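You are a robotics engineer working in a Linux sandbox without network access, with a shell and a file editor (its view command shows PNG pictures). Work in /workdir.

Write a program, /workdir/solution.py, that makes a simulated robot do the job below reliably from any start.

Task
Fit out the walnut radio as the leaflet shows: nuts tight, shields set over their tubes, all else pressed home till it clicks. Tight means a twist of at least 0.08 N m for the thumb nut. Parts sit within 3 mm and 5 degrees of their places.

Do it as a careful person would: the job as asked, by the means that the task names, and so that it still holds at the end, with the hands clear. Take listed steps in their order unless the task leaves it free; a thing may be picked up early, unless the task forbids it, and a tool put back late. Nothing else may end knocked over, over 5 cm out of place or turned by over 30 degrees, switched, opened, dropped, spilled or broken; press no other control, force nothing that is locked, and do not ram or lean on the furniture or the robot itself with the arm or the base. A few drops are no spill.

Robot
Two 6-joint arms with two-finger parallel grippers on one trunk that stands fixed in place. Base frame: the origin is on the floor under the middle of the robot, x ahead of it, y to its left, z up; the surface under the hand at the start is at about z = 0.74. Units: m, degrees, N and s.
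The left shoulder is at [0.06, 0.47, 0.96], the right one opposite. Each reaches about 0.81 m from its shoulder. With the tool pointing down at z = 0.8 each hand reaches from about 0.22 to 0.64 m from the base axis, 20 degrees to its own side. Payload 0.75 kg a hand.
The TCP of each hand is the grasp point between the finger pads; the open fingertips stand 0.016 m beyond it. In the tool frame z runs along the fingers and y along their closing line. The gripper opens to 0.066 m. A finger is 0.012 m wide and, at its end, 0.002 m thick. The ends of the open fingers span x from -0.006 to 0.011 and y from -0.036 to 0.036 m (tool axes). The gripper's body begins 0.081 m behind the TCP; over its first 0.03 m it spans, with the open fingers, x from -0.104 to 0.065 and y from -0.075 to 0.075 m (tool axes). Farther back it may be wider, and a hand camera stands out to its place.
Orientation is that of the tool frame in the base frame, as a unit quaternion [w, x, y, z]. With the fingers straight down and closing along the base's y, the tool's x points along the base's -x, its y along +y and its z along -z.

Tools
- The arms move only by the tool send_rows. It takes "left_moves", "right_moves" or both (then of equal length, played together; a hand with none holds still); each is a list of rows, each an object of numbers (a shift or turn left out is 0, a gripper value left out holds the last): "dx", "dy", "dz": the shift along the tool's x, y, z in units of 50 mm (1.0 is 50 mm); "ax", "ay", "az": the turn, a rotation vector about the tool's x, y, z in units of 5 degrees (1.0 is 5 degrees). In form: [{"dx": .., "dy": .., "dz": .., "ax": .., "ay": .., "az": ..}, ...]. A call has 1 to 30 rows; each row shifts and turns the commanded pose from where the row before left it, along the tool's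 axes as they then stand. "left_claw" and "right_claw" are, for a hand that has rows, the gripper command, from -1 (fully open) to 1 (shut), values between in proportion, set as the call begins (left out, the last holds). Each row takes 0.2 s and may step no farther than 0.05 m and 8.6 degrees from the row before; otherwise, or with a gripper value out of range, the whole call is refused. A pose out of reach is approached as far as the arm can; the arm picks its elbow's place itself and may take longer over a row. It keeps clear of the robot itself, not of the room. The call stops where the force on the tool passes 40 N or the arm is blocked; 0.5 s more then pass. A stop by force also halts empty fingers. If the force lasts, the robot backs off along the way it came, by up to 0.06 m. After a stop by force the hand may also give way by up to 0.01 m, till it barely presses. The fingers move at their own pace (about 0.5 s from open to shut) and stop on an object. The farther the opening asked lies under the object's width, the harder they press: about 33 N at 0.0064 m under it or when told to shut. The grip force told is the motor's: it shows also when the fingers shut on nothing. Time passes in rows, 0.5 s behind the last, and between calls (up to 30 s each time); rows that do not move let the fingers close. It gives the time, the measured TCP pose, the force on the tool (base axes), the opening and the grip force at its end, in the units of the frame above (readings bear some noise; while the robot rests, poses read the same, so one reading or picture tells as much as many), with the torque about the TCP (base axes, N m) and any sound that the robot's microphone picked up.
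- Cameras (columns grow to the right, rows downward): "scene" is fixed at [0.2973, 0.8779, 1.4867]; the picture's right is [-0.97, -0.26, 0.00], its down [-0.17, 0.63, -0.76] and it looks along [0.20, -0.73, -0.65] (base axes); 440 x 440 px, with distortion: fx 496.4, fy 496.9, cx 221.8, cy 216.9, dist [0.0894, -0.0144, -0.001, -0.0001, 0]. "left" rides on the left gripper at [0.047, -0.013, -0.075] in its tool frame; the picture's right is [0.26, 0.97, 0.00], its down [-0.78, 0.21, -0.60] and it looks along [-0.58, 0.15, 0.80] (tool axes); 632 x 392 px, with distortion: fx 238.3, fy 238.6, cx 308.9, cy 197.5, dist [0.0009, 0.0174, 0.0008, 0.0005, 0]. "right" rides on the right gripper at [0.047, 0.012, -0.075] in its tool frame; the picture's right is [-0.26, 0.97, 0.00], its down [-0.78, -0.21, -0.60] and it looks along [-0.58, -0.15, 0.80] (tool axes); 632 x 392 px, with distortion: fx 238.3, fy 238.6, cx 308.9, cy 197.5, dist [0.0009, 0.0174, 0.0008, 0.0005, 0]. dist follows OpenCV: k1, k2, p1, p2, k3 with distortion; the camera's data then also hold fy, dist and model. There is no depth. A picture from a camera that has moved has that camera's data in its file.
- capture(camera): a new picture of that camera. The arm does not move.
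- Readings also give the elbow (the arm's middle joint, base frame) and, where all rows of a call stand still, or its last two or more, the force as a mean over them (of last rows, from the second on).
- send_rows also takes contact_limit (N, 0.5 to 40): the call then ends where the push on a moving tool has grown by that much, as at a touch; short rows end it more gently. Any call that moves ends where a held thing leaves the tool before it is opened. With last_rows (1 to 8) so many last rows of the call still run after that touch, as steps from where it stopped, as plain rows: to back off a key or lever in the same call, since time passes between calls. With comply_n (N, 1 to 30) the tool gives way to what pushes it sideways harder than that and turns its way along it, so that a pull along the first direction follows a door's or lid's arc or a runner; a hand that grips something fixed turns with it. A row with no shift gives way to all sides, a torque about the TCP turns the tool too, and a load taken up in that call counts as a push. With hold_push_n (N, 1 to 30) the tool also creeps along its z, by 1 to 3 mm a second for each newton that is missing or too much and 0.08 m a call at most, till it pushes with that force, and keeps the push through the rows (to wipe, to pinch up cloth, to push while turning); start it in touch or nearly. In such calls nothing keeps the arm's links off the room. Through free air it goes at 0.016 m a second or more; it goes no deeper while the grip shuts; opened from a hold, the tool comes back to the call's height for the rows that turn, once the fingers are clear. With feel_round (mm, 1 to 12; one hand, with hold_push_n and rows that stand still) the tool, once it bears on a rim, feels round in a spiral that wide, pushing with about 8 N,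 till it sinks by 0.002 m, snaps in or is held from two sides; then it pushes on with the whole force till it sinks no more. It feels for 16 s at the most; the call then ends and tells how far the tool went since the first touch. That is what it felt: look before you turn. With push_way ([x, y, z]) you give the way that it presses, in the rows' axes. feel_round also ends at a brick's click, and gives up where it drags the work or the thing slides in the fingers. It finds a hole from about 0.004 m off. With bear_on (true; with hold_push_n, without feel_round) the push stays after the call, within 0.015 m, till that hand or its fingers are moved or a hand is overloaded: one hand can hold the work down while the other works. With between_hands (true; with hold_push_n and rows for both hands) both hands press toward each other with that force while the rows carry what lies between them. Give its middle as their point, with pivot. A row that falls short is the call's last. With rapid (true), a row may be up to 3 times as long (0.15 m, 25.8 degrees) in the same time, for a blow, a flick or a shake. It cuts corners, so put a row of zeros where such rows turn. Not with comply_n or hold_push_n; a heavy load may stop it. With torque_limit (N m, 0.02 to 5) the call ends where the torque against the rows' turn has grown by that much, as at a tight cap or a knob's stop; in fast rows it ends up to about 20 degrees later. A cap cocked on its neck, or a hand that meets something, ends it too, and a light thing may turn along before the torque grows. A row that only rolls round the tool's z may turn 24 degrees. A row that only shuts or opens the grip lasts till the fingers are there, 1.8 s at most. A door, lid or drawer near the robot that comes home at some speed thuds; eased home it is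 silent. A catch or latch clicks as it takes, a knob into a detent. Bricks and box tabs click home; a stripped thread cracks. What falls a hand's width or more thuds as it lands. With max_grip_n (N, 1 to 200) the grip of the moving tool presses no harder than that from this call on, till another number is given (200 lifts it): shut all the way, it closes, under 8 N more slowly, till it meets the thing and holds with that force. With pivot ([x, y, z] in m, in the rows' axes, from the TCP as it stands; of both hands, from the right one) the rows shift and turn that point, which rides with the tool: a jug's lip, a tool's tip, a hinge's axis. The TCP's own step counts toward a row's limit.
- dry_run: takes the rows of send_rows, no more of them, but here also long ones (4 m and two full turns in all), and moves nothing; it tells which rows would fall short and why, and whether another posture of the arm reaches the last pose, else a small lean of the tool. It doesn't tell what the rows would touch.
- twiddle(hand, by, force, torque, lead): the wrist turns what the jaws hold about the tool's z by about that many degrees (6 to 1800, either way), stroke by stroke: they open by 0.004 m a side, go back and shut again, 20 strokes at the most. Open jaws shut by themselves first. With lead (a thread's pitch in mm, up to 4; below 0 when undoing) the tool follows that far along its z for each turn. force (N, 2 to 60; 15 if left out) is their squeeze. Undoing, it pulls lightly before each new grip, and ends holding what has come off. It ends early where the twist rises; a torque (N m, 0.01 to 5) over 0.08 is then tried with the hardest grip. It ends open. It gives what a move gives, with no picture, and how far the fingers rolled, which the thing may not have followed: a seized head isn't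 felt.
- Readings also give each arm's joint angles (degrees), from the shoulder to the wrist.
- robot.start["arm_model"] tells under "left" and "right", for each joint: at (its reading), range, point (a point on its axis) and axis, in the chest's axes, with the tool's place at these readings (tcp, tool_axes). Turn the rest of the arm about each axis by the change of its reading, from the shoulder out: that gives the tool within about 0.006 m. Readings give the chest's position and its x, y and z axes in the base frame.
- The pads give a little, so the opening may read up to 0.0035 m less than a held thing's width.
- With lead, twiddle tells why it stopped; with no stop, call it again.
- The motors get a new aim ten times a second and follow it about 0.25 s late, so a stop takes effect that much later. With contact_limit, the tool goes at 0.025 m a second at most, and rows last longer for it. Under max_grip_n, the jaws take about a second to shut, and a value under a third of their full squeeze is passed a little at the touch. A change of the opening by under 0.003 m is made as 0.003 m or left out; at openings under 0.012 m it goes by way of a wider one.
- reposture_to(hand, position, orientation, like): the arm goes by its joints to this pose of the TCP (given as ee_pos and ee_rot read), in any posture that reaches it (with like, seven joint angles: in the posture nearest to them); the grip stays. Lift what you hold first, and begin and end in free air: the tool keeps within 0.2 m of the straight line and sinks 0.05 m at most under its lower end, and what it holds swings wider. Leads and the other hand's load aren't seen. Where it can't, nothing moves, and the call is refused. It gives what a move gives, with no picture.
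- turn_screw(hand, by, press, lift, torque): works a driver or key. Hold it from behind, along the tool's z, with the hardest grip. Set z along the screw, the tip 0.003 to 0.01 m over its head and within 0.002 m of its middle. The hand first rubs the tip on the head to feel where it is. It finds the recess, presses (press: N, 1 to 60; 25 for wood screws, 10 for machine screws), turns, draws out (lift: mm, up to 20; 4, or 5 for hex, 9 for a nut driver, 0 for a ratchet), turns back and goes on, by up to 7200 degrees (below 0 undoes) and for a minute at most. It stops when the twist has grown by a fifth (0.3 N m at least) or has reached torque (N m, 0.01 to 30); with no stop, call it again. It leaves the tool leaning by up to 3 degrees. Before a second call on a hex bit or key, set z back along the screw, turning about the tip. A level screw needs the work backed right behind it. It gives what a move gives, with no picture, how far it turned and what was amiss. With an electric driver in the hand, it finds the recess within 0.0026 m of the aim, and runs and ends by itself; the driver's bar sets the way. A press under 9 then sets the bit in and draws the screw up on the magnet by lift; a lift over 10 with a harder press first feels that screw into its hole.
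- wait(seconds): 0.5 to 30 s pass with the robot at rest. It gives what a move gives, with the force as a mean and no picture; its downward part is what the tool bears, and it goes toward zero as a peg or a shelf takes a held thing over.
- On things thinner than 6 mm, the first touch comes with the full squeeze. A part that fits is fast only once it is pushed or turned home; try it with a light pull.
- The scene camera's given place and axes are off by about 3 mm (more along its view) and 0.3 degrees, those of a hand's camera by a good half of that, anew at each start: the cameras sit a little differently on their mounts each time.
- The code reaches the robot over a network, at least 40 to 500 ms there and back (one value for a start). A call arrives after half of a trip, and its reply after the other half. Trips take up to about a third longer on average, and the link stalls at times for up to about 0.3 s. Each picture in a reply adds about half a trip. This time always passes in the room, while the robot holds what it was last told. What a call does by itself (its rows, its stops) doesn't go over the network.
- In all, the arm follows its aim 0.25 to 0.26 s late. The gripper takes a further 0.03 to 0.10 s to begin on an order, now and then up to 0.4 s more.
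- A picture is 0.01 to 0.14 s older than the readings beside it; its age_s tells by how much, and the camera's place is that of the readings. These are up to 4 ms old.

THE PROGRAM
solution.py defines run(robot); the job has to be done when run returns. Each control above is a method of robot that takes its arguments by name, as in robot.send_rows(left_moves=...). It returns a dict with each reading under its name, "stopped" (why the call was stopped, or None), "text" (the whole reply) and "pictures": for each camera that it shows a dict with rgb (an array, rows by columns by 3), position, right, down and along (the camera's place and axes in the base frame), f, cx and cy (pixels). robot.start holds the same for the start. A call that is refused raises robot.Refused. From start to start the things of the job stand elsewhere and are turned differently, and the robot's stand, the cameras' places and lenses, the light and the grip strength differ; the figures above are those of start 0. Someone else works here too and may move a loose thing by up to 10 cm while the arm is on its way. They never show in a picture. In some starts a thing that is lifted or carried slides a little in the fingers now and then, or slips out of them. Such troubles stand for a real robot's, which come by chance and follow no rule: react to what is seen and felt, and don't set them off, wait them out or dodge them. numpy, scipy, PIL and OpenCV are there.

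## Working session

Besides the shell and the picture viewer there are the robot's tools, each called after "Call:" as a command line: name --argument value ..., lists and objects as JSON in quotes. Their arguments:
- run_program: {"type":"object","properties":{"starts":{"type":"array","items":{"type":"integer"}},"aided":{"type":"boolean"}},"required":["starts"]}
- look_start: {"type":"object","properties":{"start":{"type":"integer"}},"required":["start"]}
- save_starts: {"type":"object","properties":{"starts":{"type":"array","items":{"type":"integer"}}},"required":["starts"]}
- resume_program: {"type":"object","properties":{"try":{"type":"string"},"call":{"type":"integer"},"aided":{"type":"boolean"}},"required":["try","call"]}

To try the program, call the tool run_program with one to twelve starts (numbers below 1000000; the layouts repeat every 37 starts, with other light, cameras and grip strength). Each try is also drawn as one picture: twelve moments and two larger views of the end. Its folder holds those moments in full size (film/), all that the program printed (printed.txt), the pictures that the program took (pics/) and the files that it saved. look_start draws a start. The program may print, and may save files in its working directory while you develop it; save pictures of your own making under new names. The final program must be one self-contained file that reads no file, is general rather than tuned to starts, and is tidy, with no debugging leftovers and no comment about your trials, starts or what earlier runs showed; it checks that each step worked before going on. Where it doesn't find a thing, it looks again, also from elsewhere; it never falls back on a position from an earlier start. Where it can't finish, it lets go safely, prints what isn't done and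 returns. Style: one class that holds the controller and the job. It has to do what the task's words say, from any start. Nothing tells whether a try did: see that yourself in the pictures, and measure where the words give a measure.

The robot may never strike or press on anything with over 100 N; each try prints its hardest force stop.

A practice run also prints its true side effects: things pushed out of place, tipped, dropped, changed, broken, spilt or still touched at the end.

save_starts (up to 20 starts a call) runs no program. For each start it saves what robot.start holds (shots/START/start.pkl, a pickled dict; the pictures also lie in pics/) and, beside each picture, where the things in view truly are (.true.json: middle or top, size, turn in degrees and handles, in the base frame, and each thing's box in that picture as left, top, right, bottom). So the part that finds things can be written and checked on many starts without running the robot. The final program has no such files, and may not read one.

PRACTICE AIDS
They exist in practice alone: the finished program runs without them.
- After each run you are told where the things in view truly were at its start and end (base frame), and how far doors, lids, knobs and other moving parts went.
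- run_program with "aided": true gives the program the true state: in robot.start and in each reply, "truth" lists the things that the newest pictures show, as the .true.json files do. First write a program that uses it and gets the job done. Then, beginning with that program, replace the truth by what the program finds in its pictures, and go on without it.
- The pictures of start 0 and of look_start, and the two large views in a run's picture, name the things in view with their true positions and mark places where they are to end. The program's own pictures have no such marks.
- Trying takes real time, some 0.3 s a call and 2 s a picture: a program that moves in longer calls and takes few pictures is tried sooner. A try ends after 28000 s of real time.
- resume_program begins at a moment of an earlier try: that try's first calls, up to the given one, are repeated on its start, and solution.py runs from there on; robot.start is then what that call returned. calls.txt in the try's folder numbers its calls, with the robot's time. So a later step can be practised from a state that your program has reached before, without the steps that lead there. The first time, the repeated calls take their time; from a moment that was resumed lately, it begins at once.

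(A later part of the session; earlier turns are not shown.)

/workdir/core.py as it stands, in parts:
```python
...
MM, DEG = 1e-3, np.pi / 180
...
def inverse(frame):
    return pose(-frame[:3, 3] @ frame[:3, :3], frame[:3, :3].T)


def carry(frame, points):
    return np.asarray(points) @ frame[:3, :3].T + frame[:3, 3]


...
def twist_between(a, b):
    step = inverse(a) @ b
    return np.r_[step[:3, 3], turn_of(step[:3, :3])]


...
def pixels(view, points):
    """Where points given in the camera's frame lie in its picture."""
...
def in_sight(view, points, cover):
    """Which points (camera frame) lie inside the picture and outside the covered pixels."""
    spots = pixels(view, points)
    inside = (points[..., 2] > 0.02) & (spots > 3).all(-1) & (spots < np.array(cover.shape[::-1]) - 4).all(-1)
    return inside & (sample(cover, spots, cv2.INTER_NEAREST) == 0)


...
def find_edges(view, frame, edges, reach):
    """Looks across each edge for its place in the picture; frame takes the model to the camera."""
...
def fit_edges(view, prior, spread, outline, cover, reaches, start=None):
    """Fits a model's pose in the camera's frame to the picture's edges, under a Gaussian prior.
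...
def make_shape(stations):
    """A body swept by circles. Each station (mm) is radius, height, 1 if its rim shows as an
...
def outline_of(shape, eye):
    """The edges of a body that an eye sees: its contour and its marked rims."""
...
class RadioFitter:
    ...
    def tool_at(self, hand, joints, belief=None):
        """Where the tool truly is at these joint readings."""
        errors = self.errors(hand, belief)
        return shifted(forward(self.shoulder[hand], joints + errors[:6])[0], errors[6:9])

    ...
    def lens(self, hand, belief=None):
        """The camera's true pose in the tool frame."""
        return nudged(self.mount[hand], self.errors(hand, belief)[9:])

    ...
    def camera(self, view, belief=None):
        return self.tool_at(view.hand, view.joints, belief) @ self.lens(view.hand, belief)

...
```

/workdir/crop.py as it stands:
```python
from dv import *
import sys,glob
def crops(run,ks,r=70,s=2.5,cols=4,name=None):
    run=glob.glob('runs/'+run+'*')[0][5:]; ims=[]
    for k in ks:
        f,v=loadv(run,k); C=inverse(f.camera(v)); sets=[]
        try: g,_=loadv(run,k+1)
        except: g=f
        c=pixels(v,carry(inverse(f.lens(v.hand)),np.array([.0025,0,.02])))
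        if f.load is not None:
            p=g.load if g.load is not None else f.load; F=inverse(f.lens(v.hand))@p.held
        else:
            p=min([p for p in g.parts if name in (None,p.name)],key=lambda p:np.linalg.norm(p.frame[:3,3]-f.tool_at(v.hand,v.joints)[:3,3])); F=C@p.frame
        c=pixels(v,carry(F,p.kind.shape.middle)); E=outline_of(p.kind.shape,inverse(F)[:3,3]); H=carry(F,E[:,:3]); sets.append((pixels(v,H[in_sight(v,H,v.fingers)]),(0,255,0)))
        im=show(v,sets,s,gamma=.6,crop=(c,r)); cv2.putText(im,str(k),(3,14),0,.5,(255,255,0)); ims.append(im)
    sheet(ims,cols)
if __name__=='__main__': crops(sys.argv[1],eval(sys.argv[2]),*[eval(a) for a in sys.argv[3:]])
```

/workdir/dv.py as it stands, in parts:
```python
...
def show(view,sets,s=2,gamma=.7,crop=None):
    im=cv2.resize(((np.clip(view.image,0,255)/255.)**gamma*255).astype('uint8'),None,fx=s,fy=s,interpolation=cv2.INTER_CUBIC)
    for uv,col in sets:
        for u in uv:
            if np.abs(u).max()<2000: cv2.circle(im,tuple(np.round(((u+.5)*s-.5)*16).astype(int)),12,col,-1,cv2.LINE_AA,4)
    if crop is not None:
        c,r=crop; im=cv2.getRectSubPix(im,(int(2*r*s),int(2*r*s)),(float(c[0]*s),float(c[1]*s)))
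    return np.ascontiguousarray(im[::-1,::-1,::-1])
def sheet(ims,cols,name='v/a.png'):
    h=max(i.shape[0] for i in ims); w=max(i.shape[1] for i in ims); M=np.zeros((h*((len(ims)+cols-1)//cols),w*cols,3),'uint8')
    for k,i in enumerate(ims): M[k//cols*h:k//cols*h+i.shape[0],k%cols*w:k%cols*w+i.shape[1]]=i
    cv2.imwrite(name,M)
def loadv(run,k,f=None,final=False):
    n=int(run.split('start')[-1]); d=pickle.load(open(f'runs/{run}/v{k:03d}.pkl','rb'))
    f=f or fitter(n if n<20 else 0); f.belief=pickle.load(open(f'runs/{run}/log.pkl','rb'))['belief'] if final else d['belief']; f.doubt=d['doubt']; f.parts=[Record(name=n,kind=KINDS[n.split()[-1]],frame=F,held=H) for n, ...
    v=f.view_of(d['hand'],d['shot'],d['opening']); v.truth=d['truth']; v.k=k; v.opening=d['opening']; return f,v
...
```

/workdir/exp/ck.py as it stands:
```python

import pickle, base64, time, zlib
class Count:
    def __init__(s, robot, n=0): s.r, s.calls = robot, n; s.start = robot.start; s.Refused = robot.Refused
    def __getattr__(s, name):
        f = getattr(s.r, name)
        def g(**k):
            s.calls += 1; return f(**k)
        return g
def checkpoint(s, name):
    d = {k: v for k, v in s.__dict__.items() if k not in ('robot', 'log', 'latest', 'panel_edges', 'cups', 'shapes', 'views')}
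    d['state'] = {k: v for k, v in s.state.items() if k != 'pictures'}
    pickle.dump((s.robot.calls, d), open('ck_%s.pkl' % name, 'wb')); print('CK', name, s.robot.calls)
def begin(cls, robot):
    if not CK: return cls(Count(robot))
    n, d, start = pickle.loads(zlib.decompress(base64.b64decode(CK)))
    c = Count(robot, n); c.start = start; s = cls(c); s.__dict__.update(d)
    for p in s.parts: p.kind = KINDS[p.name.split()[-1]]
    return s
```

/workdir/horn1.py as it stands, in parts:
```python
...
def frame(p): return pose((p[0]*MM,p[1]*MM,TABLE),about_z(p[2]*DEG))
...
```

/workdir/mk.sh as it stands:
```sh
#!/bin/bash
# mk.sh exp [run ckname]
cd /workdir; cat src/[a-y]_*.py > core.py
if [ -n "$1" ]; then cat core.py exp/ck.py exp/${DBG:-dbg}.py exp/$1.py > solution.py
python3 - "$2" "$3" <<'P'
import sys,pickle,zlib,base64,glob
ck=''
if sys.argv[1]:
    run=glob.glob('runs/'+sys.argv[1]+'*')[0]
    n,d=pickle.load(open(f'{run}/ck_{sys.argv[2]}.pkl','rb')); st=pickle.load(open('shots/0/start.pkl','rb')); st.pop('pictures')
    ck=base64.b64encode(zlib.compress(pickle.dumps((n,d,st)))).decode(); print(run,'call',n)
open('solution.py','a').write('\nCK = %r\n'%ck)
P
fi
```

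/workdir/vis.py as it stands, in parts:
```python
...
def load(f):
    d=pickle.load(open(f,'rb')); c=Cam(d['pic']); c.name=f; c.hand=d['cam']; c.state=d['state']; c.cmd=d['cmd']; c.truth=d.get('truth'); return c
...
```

View /workdir/v/a.png

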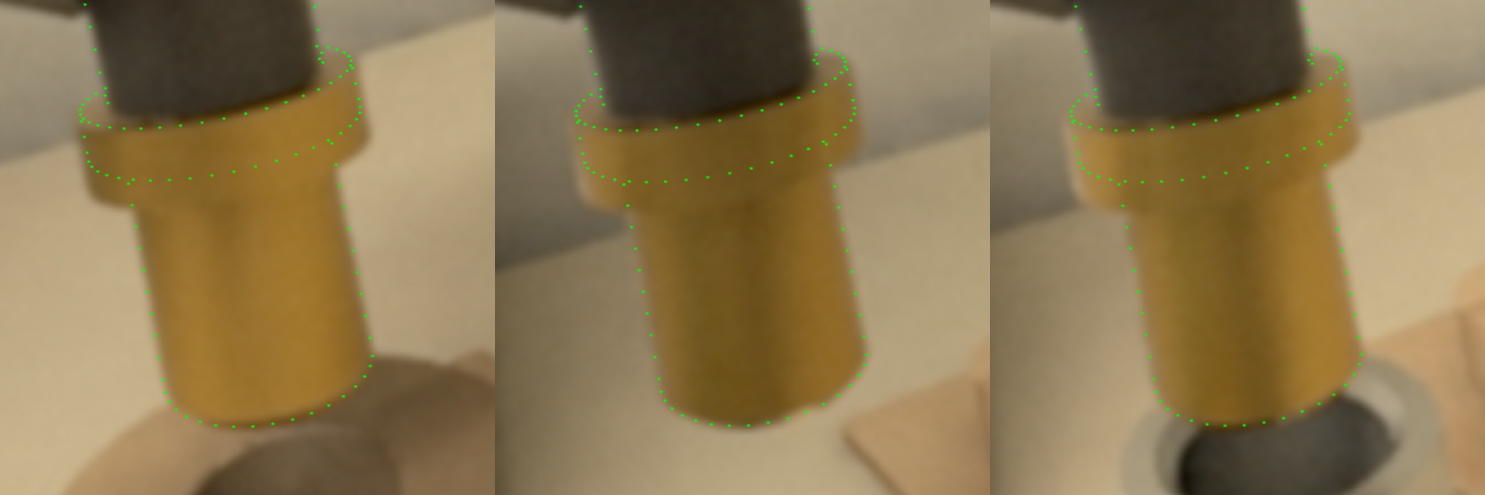

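```bash
cd /workdir; cat prof2.py; grep -n "sight" runs/015_start1/printed.txt | awk '{print $3,$4,$5,$6,$8,$9,$10,$11}' | head -70 | column -c 200; python3 crop.py 015 "[13,14,15,17,18,19,20,28,29,30,31,34,35,36,37,48,49,50,52,54]" 85 1.8 5
```

```text
from prof import *
def score(sh,G):
    t=0;c=0
    for vs,T in G:
        for v in vs:
            F=v.r.frame; e=outline_of(sh,inverse(F)[:3,3]); e=e[in_sight(v,carry(F,e[:,:3]),v.fingers)]
            if len(e)<5: continue
            fo,ac,tr=find_edges(v,F,e,2); m=((pixels(v,carry(F,e[:,:3]))-fo)*ac).sum(1)
            t+=(np.sqrt(tr)/(1+(m/.8)**2)).sum(); c+=len(e)
    return t/c
def refine(n,build,p,G,steps=(.8,.5,.5,.3,.3,.15,.15),zs=.7):
    p=np.array(p,float)
    place(make_shape(build(p)),G,(12,8,5,3),zs)
    for st in steps:
        best=score(make_shape(build(p)),G)
        for i in range(len(p)):
            for sg in(1,-1):
                for _ in range(3):
                    q=p.copy(); q[i]+=sg*st; s=score(make_shape(build(q)),G)
                    if s>best+1e-4: best,p=s,q
                    else: break
        import io,contextlib
        with contextlib.redirect_stdout(io.StringIO()): place(make_shape(build(p)),G,(3,2),zs)
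    place(make_shape(build(p)),G,(2,),zs)
    print(n,round(best,3),[[round(float(a),1) for a in s] for s in build(p)]); return make_shape(build(p))
B=dict(
nut=(lambda p:[[p[0],0,1],[p[0],p[1],1],[p[2],p[1],1]],[9.4,14,2.7]),
knob=(lambda p:[[p[0],0,1],[p[1],p[2],0],[p[3],p[4],0],[p[5],24,0]],[13,13,20,11.5,22.8,8]),
dial=(lambda p:[[p[0],0,1],[p[0],p[1],0],[p[2],p[3],0],[p[2],p[4],0],[p[5],p[6],0],[9,24,0]],[27,1.5,14.5,8,20,12.5,23]),
coil=(lambda p:[[p[0],0,1],[p[0],p[1],0],[p[2],p[1],1],[p[2],p[3],1],[p[0],p[3],0],[p[0],p[4],0],[p[5],p[4],1],[p[5],p[6],0],[p[5]-1,62,0],[p[7],62,1]],[16,15,16.7,55,57.5,17.5,61,12.2]),
shield=(lambda p:[[p[0],0,1],[p[0],p[1],1],[p[2],100,1],[p[3],100,1]],[23.8,95,20.5,6.2]),
tube=(lambda p:[[14,0,0],[p[0],p[1],1],[p[0],p[2],1],[p[3],p[2],0],[p[4],35,0],[p[5],48,0],[p[6],60,0],[p[7],70,0],[p[8],78,0],[p[9],84,0],[4,p[10],0],[p[11],90,0]],[14,8,25,13,14.5,17.3,19,18.3,15.5,10,88,3]),
driver=(lambda p:[[p[0],0,1],[p[0],p[1],0],[p[2],p[3],0],[p[4],p[3],0],[p[4],p[5],0],[p[4]-.7,p[6],0],[p[7],p[6],1]],[23.8,24,22,26,13.5,45,46,9.5]),
)
if __name__=='__main__':
    ims=[]
    V['coil']=[(r,k,np.add(c,(.006,0,0))) for r,k,c in V['coil']]; V['tube']=[(r,k,np.add(c,(.004,0,0))) for r,k,c in V['tube']]
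    for n in sys.argv[2:]:
        G=groups(n); sh=refine(n,*B[n],G); ims+=draw(sh,G,330)[-6:]
    sheet(ims,6,sys.argv[1])bash: column: command not found
```

View /workdir/v/a.png

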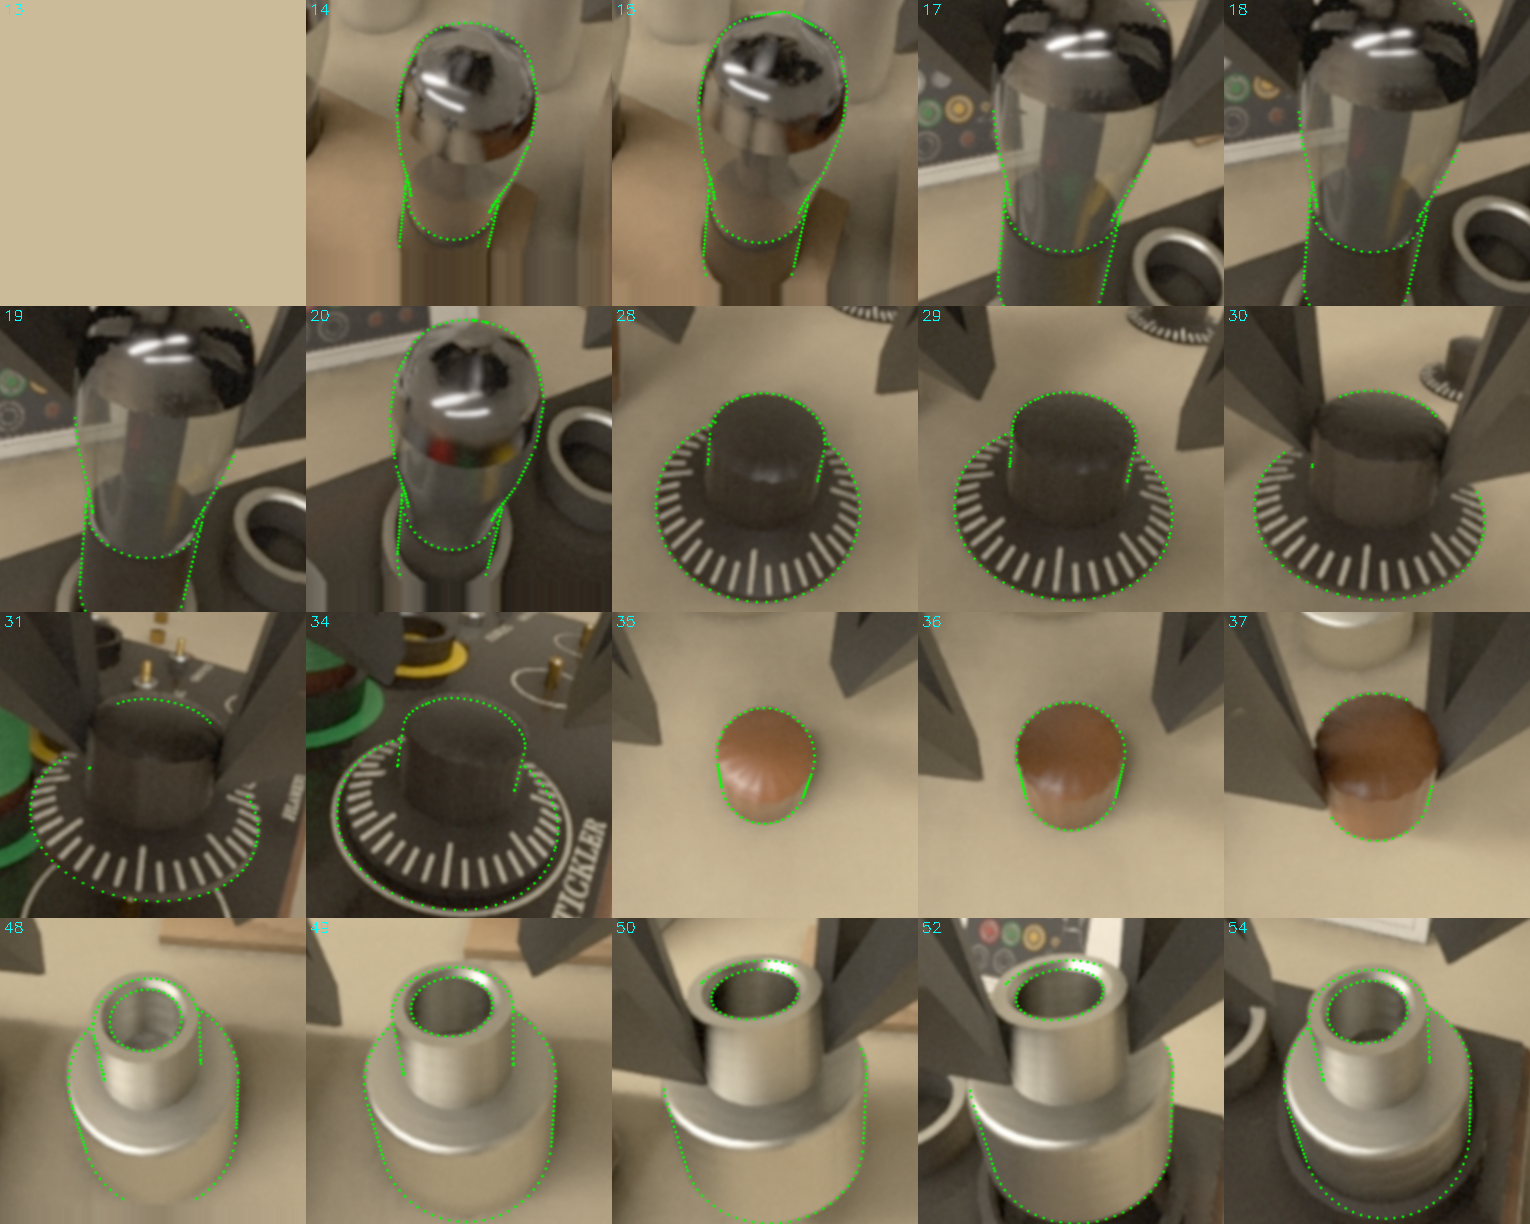

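```bash
cd /workdir; ./mk.sh; python3 - <<'E'
import pickle,glob,json
seen={}
for f in glob.glob('runs/01[458]*/v*.pkl')+glob.glob('runs/009*/v*.pkl'):
    for x in pickle.load(open(f,'rb')).get('truth') or []:
        seen.setdefault(x['name'],[]).append((f,x))
for k,v in seen.items(): print(k,len(v),v[-1][0],{a:b for a,b in v[-1][1].items() if a not in('box','name')})
E
cat > prof3.py <<'E'
from dv import *
import sys
def views(name,spec):
    out=[]
    for run,ks in spec:
        run=glob.glob('runs/'+run+'*')[0][5:]
        for k in ks:
            f,v=loadv(run,k)
            try: g,_=loadv(run,k+1)
            except: g=f
            C=inverse(f.camera(v))
            if f.load is not None: F=inverse(f.lens(v.hand))@f.load.held; rot=1.5
            else:
                T=f.tool_at(v.hand,v.joints)[:3,3]; p=min([p for p in g.parts if p.name.split()[-1]==name],key=lambda p:np.linalg.norm(p.frame[:3,3]-T)); F=C@p.frame; rot=.5
            v.prior=F; v.F=F; v.S=np.diag([2*MM,2*MM,2*MM,rot*DEG,rot*DEG,3*DEG if name=='horn' else 1e-4])**2; out.append(v)
    return out
def place(sh,V,reaches):
    for v in V: v.r=fit_edges(v,v.prior,v.S,lambda e:outline_of(sh,e),v.fingers,reaches,v.F); v.F=v.r.frame
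def score(sh,V):
    t=c=0
    for v in V:
        F=v.F; e=outline_of(sh,inverse(F)[:3,3]); e=e[in_sight(v,carry(F,e[:,:3]),v.fingers)]
        fo,ac,tr=find_edges(v,F,e,3); m=((pixels(v,carry(F,e[:,:3]))-fo)*ac).sum(1)
        t+=(np.sqrt(tr)/(1+(m/.8)**2)).sum(); c+=len(e)
    return t/c
def refine(build,p,V,steps=(.6,.4,.4,.25,.25,.12,.12)):
    p=np.array(p,float); place(make_shape(build(p)),V,(5,3,2))
    for st in steps:
        best=score(make_shape(build(p)),V)
        for i in range(len(p)):
            for sg in(1,-1):
                for _ in range(3):
                    q=p.copy(); q[i]+=sg*st; s=score(make_shape(build(q)),V)
                    if s>best+1e-4: best,p=s,q
                    else: break
        place(make_shape(build(p)),V,(3,2))
    print(round(best,3),np.round(p,2),'\n',[tuple(round(float(a),1) for a in s) for s in build(p)][:14]); print([round(float(v.r.share),2) for v in V]); print(np.round([twist_between(v.prior,v.F)[:3]*1e3 for v in V],1).tolist()); return make_shape(build(p))
def draw(sh,V,size=300):
    ims=[]
    for v in V:
        e=outline_of(sh,inverse(v.F)[:3,3]); H=carry(v.F,e[:,:3]); uv=pixels(v,H[in_sight(v,H,v.fingers)]); r=np.ptp(uv,axis=0).max()/2+8
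        ims.append(cv2.resize(show(v,[(uv,(0,255,0))],s=size/2/r,crop=((uv.min(0)+uv.max(0))/2,r)),(size,size)))
    return ims
def horn(p):
    bend=[(p[5]+(p[6]-p[5])*t,p[7]+p[8]*np.sin(t*np.pi/2),0,p[9]*(1-np.cos(t*np.pi/2)),90*t) for t in np.linspace(0,1,9)]
    bell=[(p[6]+(p[10]-p[6])*(p[11]/10*t+(1-p[11]/10)*t**p[12]),p[7]+p[8],t==1,p[9]+p[13]*t,90) for t in np.linspace(0,1,8)[1:]]
    return [(8.4,0,0),(9,p[0],1),(9,p[1],0),(p[2],p[1],1),(p[2],p[3],1),(p[4],p[3],1)]+bend+bell
J=dict(
driver=([('015',range(48,55))],lambda p:[(23.8,0,1),(23.8,p[0],0),(p[1],p[2],1),(p[3],p[2],0),(p[3],p[4],0),(p[3]-.3,p[4]+.3,1),(p[5],p[4]+.3,1),(p[6],p[4]+.3-p[7],1)],[24.5,22.4,26,14.2,46,11.2,9.4,1.6]),
tube=([('015',range(14,21))],lambda p:[(p[0],0,1),(p[0],p[1],1),(p[2],p[1],0),(p[3],38,0),(p[4],48,0),(p[5],p[6],1),(19,p[6]+6,0),(p[7],72,0),(p[8],79,0),(p[9],84,0),(3,p[10],0),(1.5,90,0)],[14.5,30,13,14.5,17,18.7,59,18.2,15.5,9.3,87.5]),
knob=([('015',range(35,40))],lambda p:[(p[0],0,1),(p[1],p[2],1),(p[3],p[4],0),(p[5],24,0)],[13,13,20.5,11.2,22.8,7]),
dial=([('015',range(28,31))],lambda p:[(27,0,1),(27,p[0],0),(p[1],p[2],0),(p[1],p[3],1),(p[4],p[5],0),(p[6],24,0)],[1.5,14.5,9,20.5,12.4,23,8]),
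horn=([('018',[55,56,57,58,59,60,61])],horn,[.6,18,12.5,24,9.4,12.2,18.4,87.5,38.2,38.2,57,2.3,3.27,62.8]),
)
if __name__=='__main__':
    ims=[]
    for n in sys.argv[2:]:
        V=views(n,J[n][0]); print(n); sh=refine(J[n][1],J[n][2],V); ims+=draw(sh,V)[-5:]; ims+=[ims[0]*0]*(-len(ims)%5)
    sheet(ims,5,sys.argv[1])
E
(python3 prof3.py v/b.png horn > o1.txt 2>&1 &) ; python3 prof3.py v/a.png driver tube knob dial; sleep 20; cat o1.txt
```

```text
walnut radio 111 runs/009_start1/v006.pkl {'centre': [0.492, 0.038, 0.78], 'size': [0.328, 0.218, 0.08], 'yaw': -90.0, 'tilt': 0, 'foot_top_z': [0.74, 0.82]}
tube shield 222 runs/009_start1/v006.pkl {'centre': [0.647, 0.329, 0.79], 'size': [0.048, 0.047, 0.1], 'yaw': -114.0, 'tilt': 0, 'foot_top_z': [0.74, 0.84]}
thumb nut 222 runs/009_start1/v006.pkl {'centre': [0.614, -0.345, 0.747], 'size': [0.019, 0.019, 0.014], 'yaw': -61.0, 'tilt': 0, 'foot_top_z': [0.74, 0.754]}
radio tube 444 runs/009_start1/v006.pkl {'centre': [0.543, 0.246, 0.791], 'size': [0.038, 0.038, 0.09], 'yaw': -95.0, 'tilt': 0, 'foot_top_z': [0.746, 0.836]}
red coil 111 runs/009_start1/v006.pkl {'centre': [0.694, 0.424, 0.771], 'size': [0.035, 0.035, 0.062], 'yaw': -78.0, 'tilt': 0, 'foot_top_z': [0.74, 0.802]}
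green coil 111 runs/009_start1/v006.pkl {'centre': [0.44, 0.41, 0.771], 'size': [0.035, 0.035, 0.062], 'yaw': -85.0, 'tilt': 0, 'foot_top_z': [0.74, 0.802]}
yellow coil 111 runs/009_start1/v006.pkl {'centre': [0.532, 0.484, 0.771], 'size': [0.035, 0.035, 0.062], 'yaw': -119.0, 'tilt': 0, 'foot_top_z': [0.74, 0.802]}
tuning dial 222 runs/009_start1/v006.pkl {'centre': [0.37, -0.268, 0.752], 'size': [0.054, 0.051, 0.024], 'yaw': -56.0, 'tilt': 0, 'foot_top_z': [0.74, 0.764]}
small knob 222 runs/009_start1/v006.pkl {'centre': [0.524, -0.205, 0.752], 'size': [0.026, 0.026, 0.024], 'yaw': -118.0, 'tilt': 0, 'foot_top_z': [0.74, 0.764]}
driver
0.615 [24.7  22.4  26.24 14.08 46.   10.92  9.52  1.6 ] 
 [(23.8, 0.0, 1.0), (23.8, 24.7, 0.0), (22.4, 26.2, 1.0), (14.1, 26.2, 0.0), (14.1, 46.0, 0.0), (13.8, 46.3, 1.0), (10.9, 46.3, 1.0), (9.5, 44.7, 1.0)]
[0.71, 0.75, 0.47, 0.86, 0.82, 0.81, 0.71]
[[0.2, 0.1, 2.1], [0.5, 0.0, 0.8], [1.9, 0.9, -0.6], [-1.2, -0.3, 2.1], [-1.3, 0.3, 1.7], [-1.2, 0.3, 1.7], [1.6, 0.5, 0.0]]
tube
0.444 [14.5  29.4  12.72 14.25 16.6  18.58 59.88 18.07 16.   10.14 86.63] 
 [(14.5, 0.0, 1.0), (14.5, 29.4, 1.0), (12.7, 29.4, 0.0), (14.2, 38.0, 0.0), (16.6, 48.0, 0.0), (18.6, 59.9, 1.0), (19.0, 65.9, 0.0), (18.1, 72.0, 0.0), (16.0, 79.0, 0.0), (10.1, 84.0, 0.0), (3.0, 86.6, 0.0), (1.5, 90.0, 0.0)]
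[0.59, 0.52, 0.66, 0.54, 0.55, 0.59, 0.49]
[[-0.0, 0.3, -0.4], [0.4, 0.2, -0.9], [0.4, 0.6, -0.2], [-0.5, -0.3, 1.0], [-0.2, 0.0, 0.3], [0.0, 0.1, 0.1], [-0.2, 0.2, 0.4]]
knob
0.602 [13.  13.  20.5 11.2 22.8  7. ] 
 [(13.0, 0.0, 1.0), (13.0, 20.5, 1.0), (11.2, 22.8, 0.0), (7.0, 24.0, 0.0)]
[0.82, 0.75, 0.85, 0.79, 0.7]
[[-0.1, -0.0, 0.6], [-0.1, -0.0, 0.7], [-0.6, -0.3, 1.8], [-0.8, -0.2, 2.1], [-0.4, -0.1, 1.0]]
dial
0.704 [ 1.62 14.86  9.96 21.39 12.64 23.    8.  ] 
 [(27.0, 0.0, 1.0), (27.0, 1.6, 0.0), (14.9, 10.0, 0.0), (14.9, 21.4, 1.0), (12.6, 23.0, 0.0), (8.0, 24.0, 0.0)]
[0.82, 0.78, 0.83]
[[0.2, -0.4, -0.9], [0.2, -0.3, -0.5], [0.1, -0.4, -0.4]]
horn
0.686 [ 0.2  17.76 12.25 24.    9.15 12.45 18.4  87.5  38.2  38.2  56.88  2.54  3.27 62.8 ] 
 [(8.4, 0.0, 0.0), (9.0, 0.2, 1.0), (9.0, 17.8, 0.0), (12.2, 17.8, 1.0), (12.2, 24.0, 1.0), (9.2, 24.0, 1.0), (12.4, 87.5, 0.0, 0.0, 0.0), (13.2, 95.0, 0.0, 0.7, 11.2), (13.9, 102.1, 0.0, 2.9, 22.5), (14.7, 108.7, 0.0, 6.4, 33.8), (15.4, 114.5, 0.0, 11.2, 45.0), (16.2, 119.3, 0.0, 17.0, 56.2), (16.9, 122.8, 0.0, 23.6, 67.5), (17.7, 125.0, 0.0, 30.7, 78.8)]
[0.81, 0.73, 0.81, 0.8, 0.75, 0.82, 0.8]
[[-1.3, 0.9, -1.5], [-0.2, 1.3, -0.0], [0.1, 0.5, -0.1], [0.1, 3.1, 0.7], [0.1, 0.1, -0.1], [-0.3, -0.8, 0.1], [-0.1, -0.3, 0.1]]
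```

```bash
cd /workdir; python3 - <<'E'
import cv2,numpy as np
a=cv2.imread('v/a.png'); b=cv2.imread('v/b.png'); cv2.imwrite('v/a.png',np.vstack([a[:900],b]))
E
```

```text
(no output)
```

View /workdir/v/a.png

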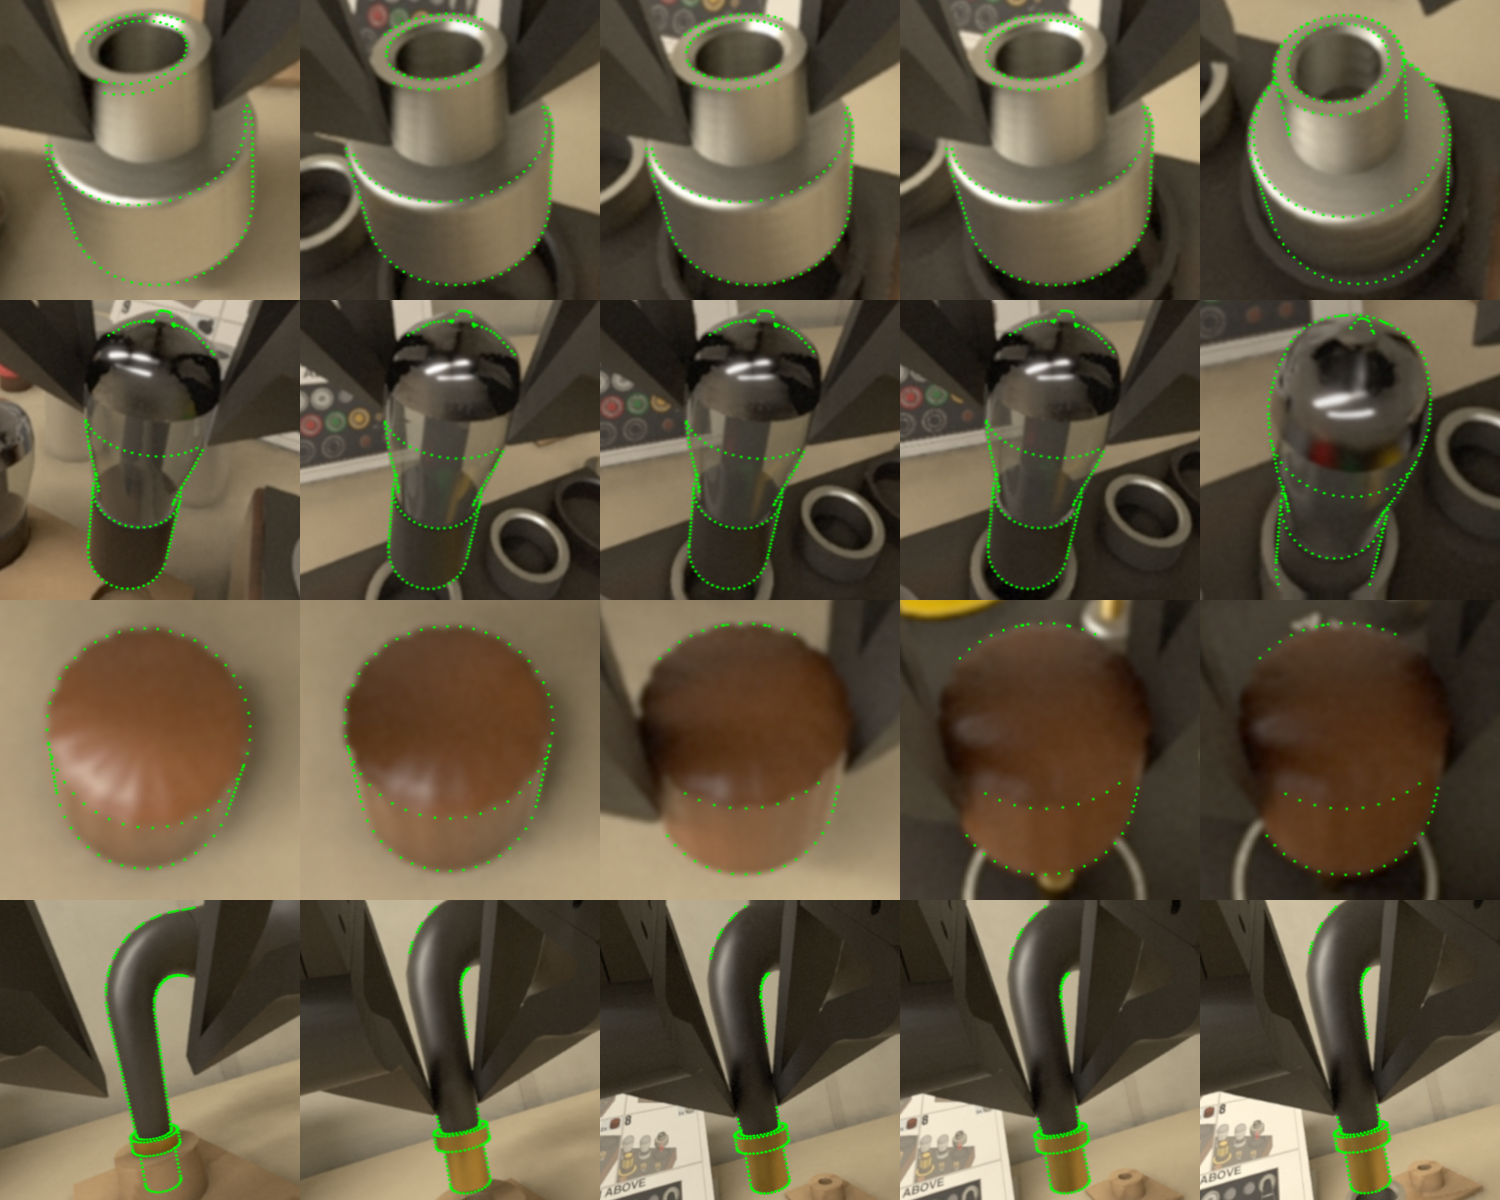

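```bash
cd /workdir; sed -i 's/(p\[5\],p\[6\],1),(19,p\[6\]+6,0),(p\[7\],72,0),(p\[8\],79,0)/(p[5],58,0),(19,64,0),(p[7],p[6],1),(p[11],75,0),(p[8],80,0)/; s/\[14.5,30,13,14.5,17,18.7,59,18.2,15.5,9.3,87.5\]/[14.5,29.5,12.8,14.2,16.6,18.5,69,18.8,15.3,10.1,86.6,17.8]/' prof3.py; python3 prof3.py v/a.png tube
```

```text
tube
0.464 [14.5  29.74 12.8  14.55 16.48 17.85 68.4  18.8  15.18 10.7  86.73 17.2 ] 
 [(14.5, 0.0, 1.0), (14.5, 29.7, 1.0), (12.8, 29.7, 0.0), (14.5, 38.0, 0.0), (16.5, 48.0, 0.0), (17.9, 58.0, 0.0), (19.0, 64.0, 0.0), (18.8, 68.4, 1.0), (17.2, 75.0, 0.0), (15.2, 80.0, 0.0), (10.7, 84.0, 0.0), (3.0, 86.7, 0.0), (1.5, 90.0, 0.0)]
[0.58, 0.64, 0.67, 0.54, 0.52, 0.53, 0.54]
[[0.3, 0.5, -0.4], [0.2, 0.1, -0.4], [0.4, 0.6, -0.2], [-0.6, -0.3, 1.3], [-0.6, 0.2, 0.3], [-0.2, 0.3, 0.5], [0.2, 0.1, -0.0]]
```

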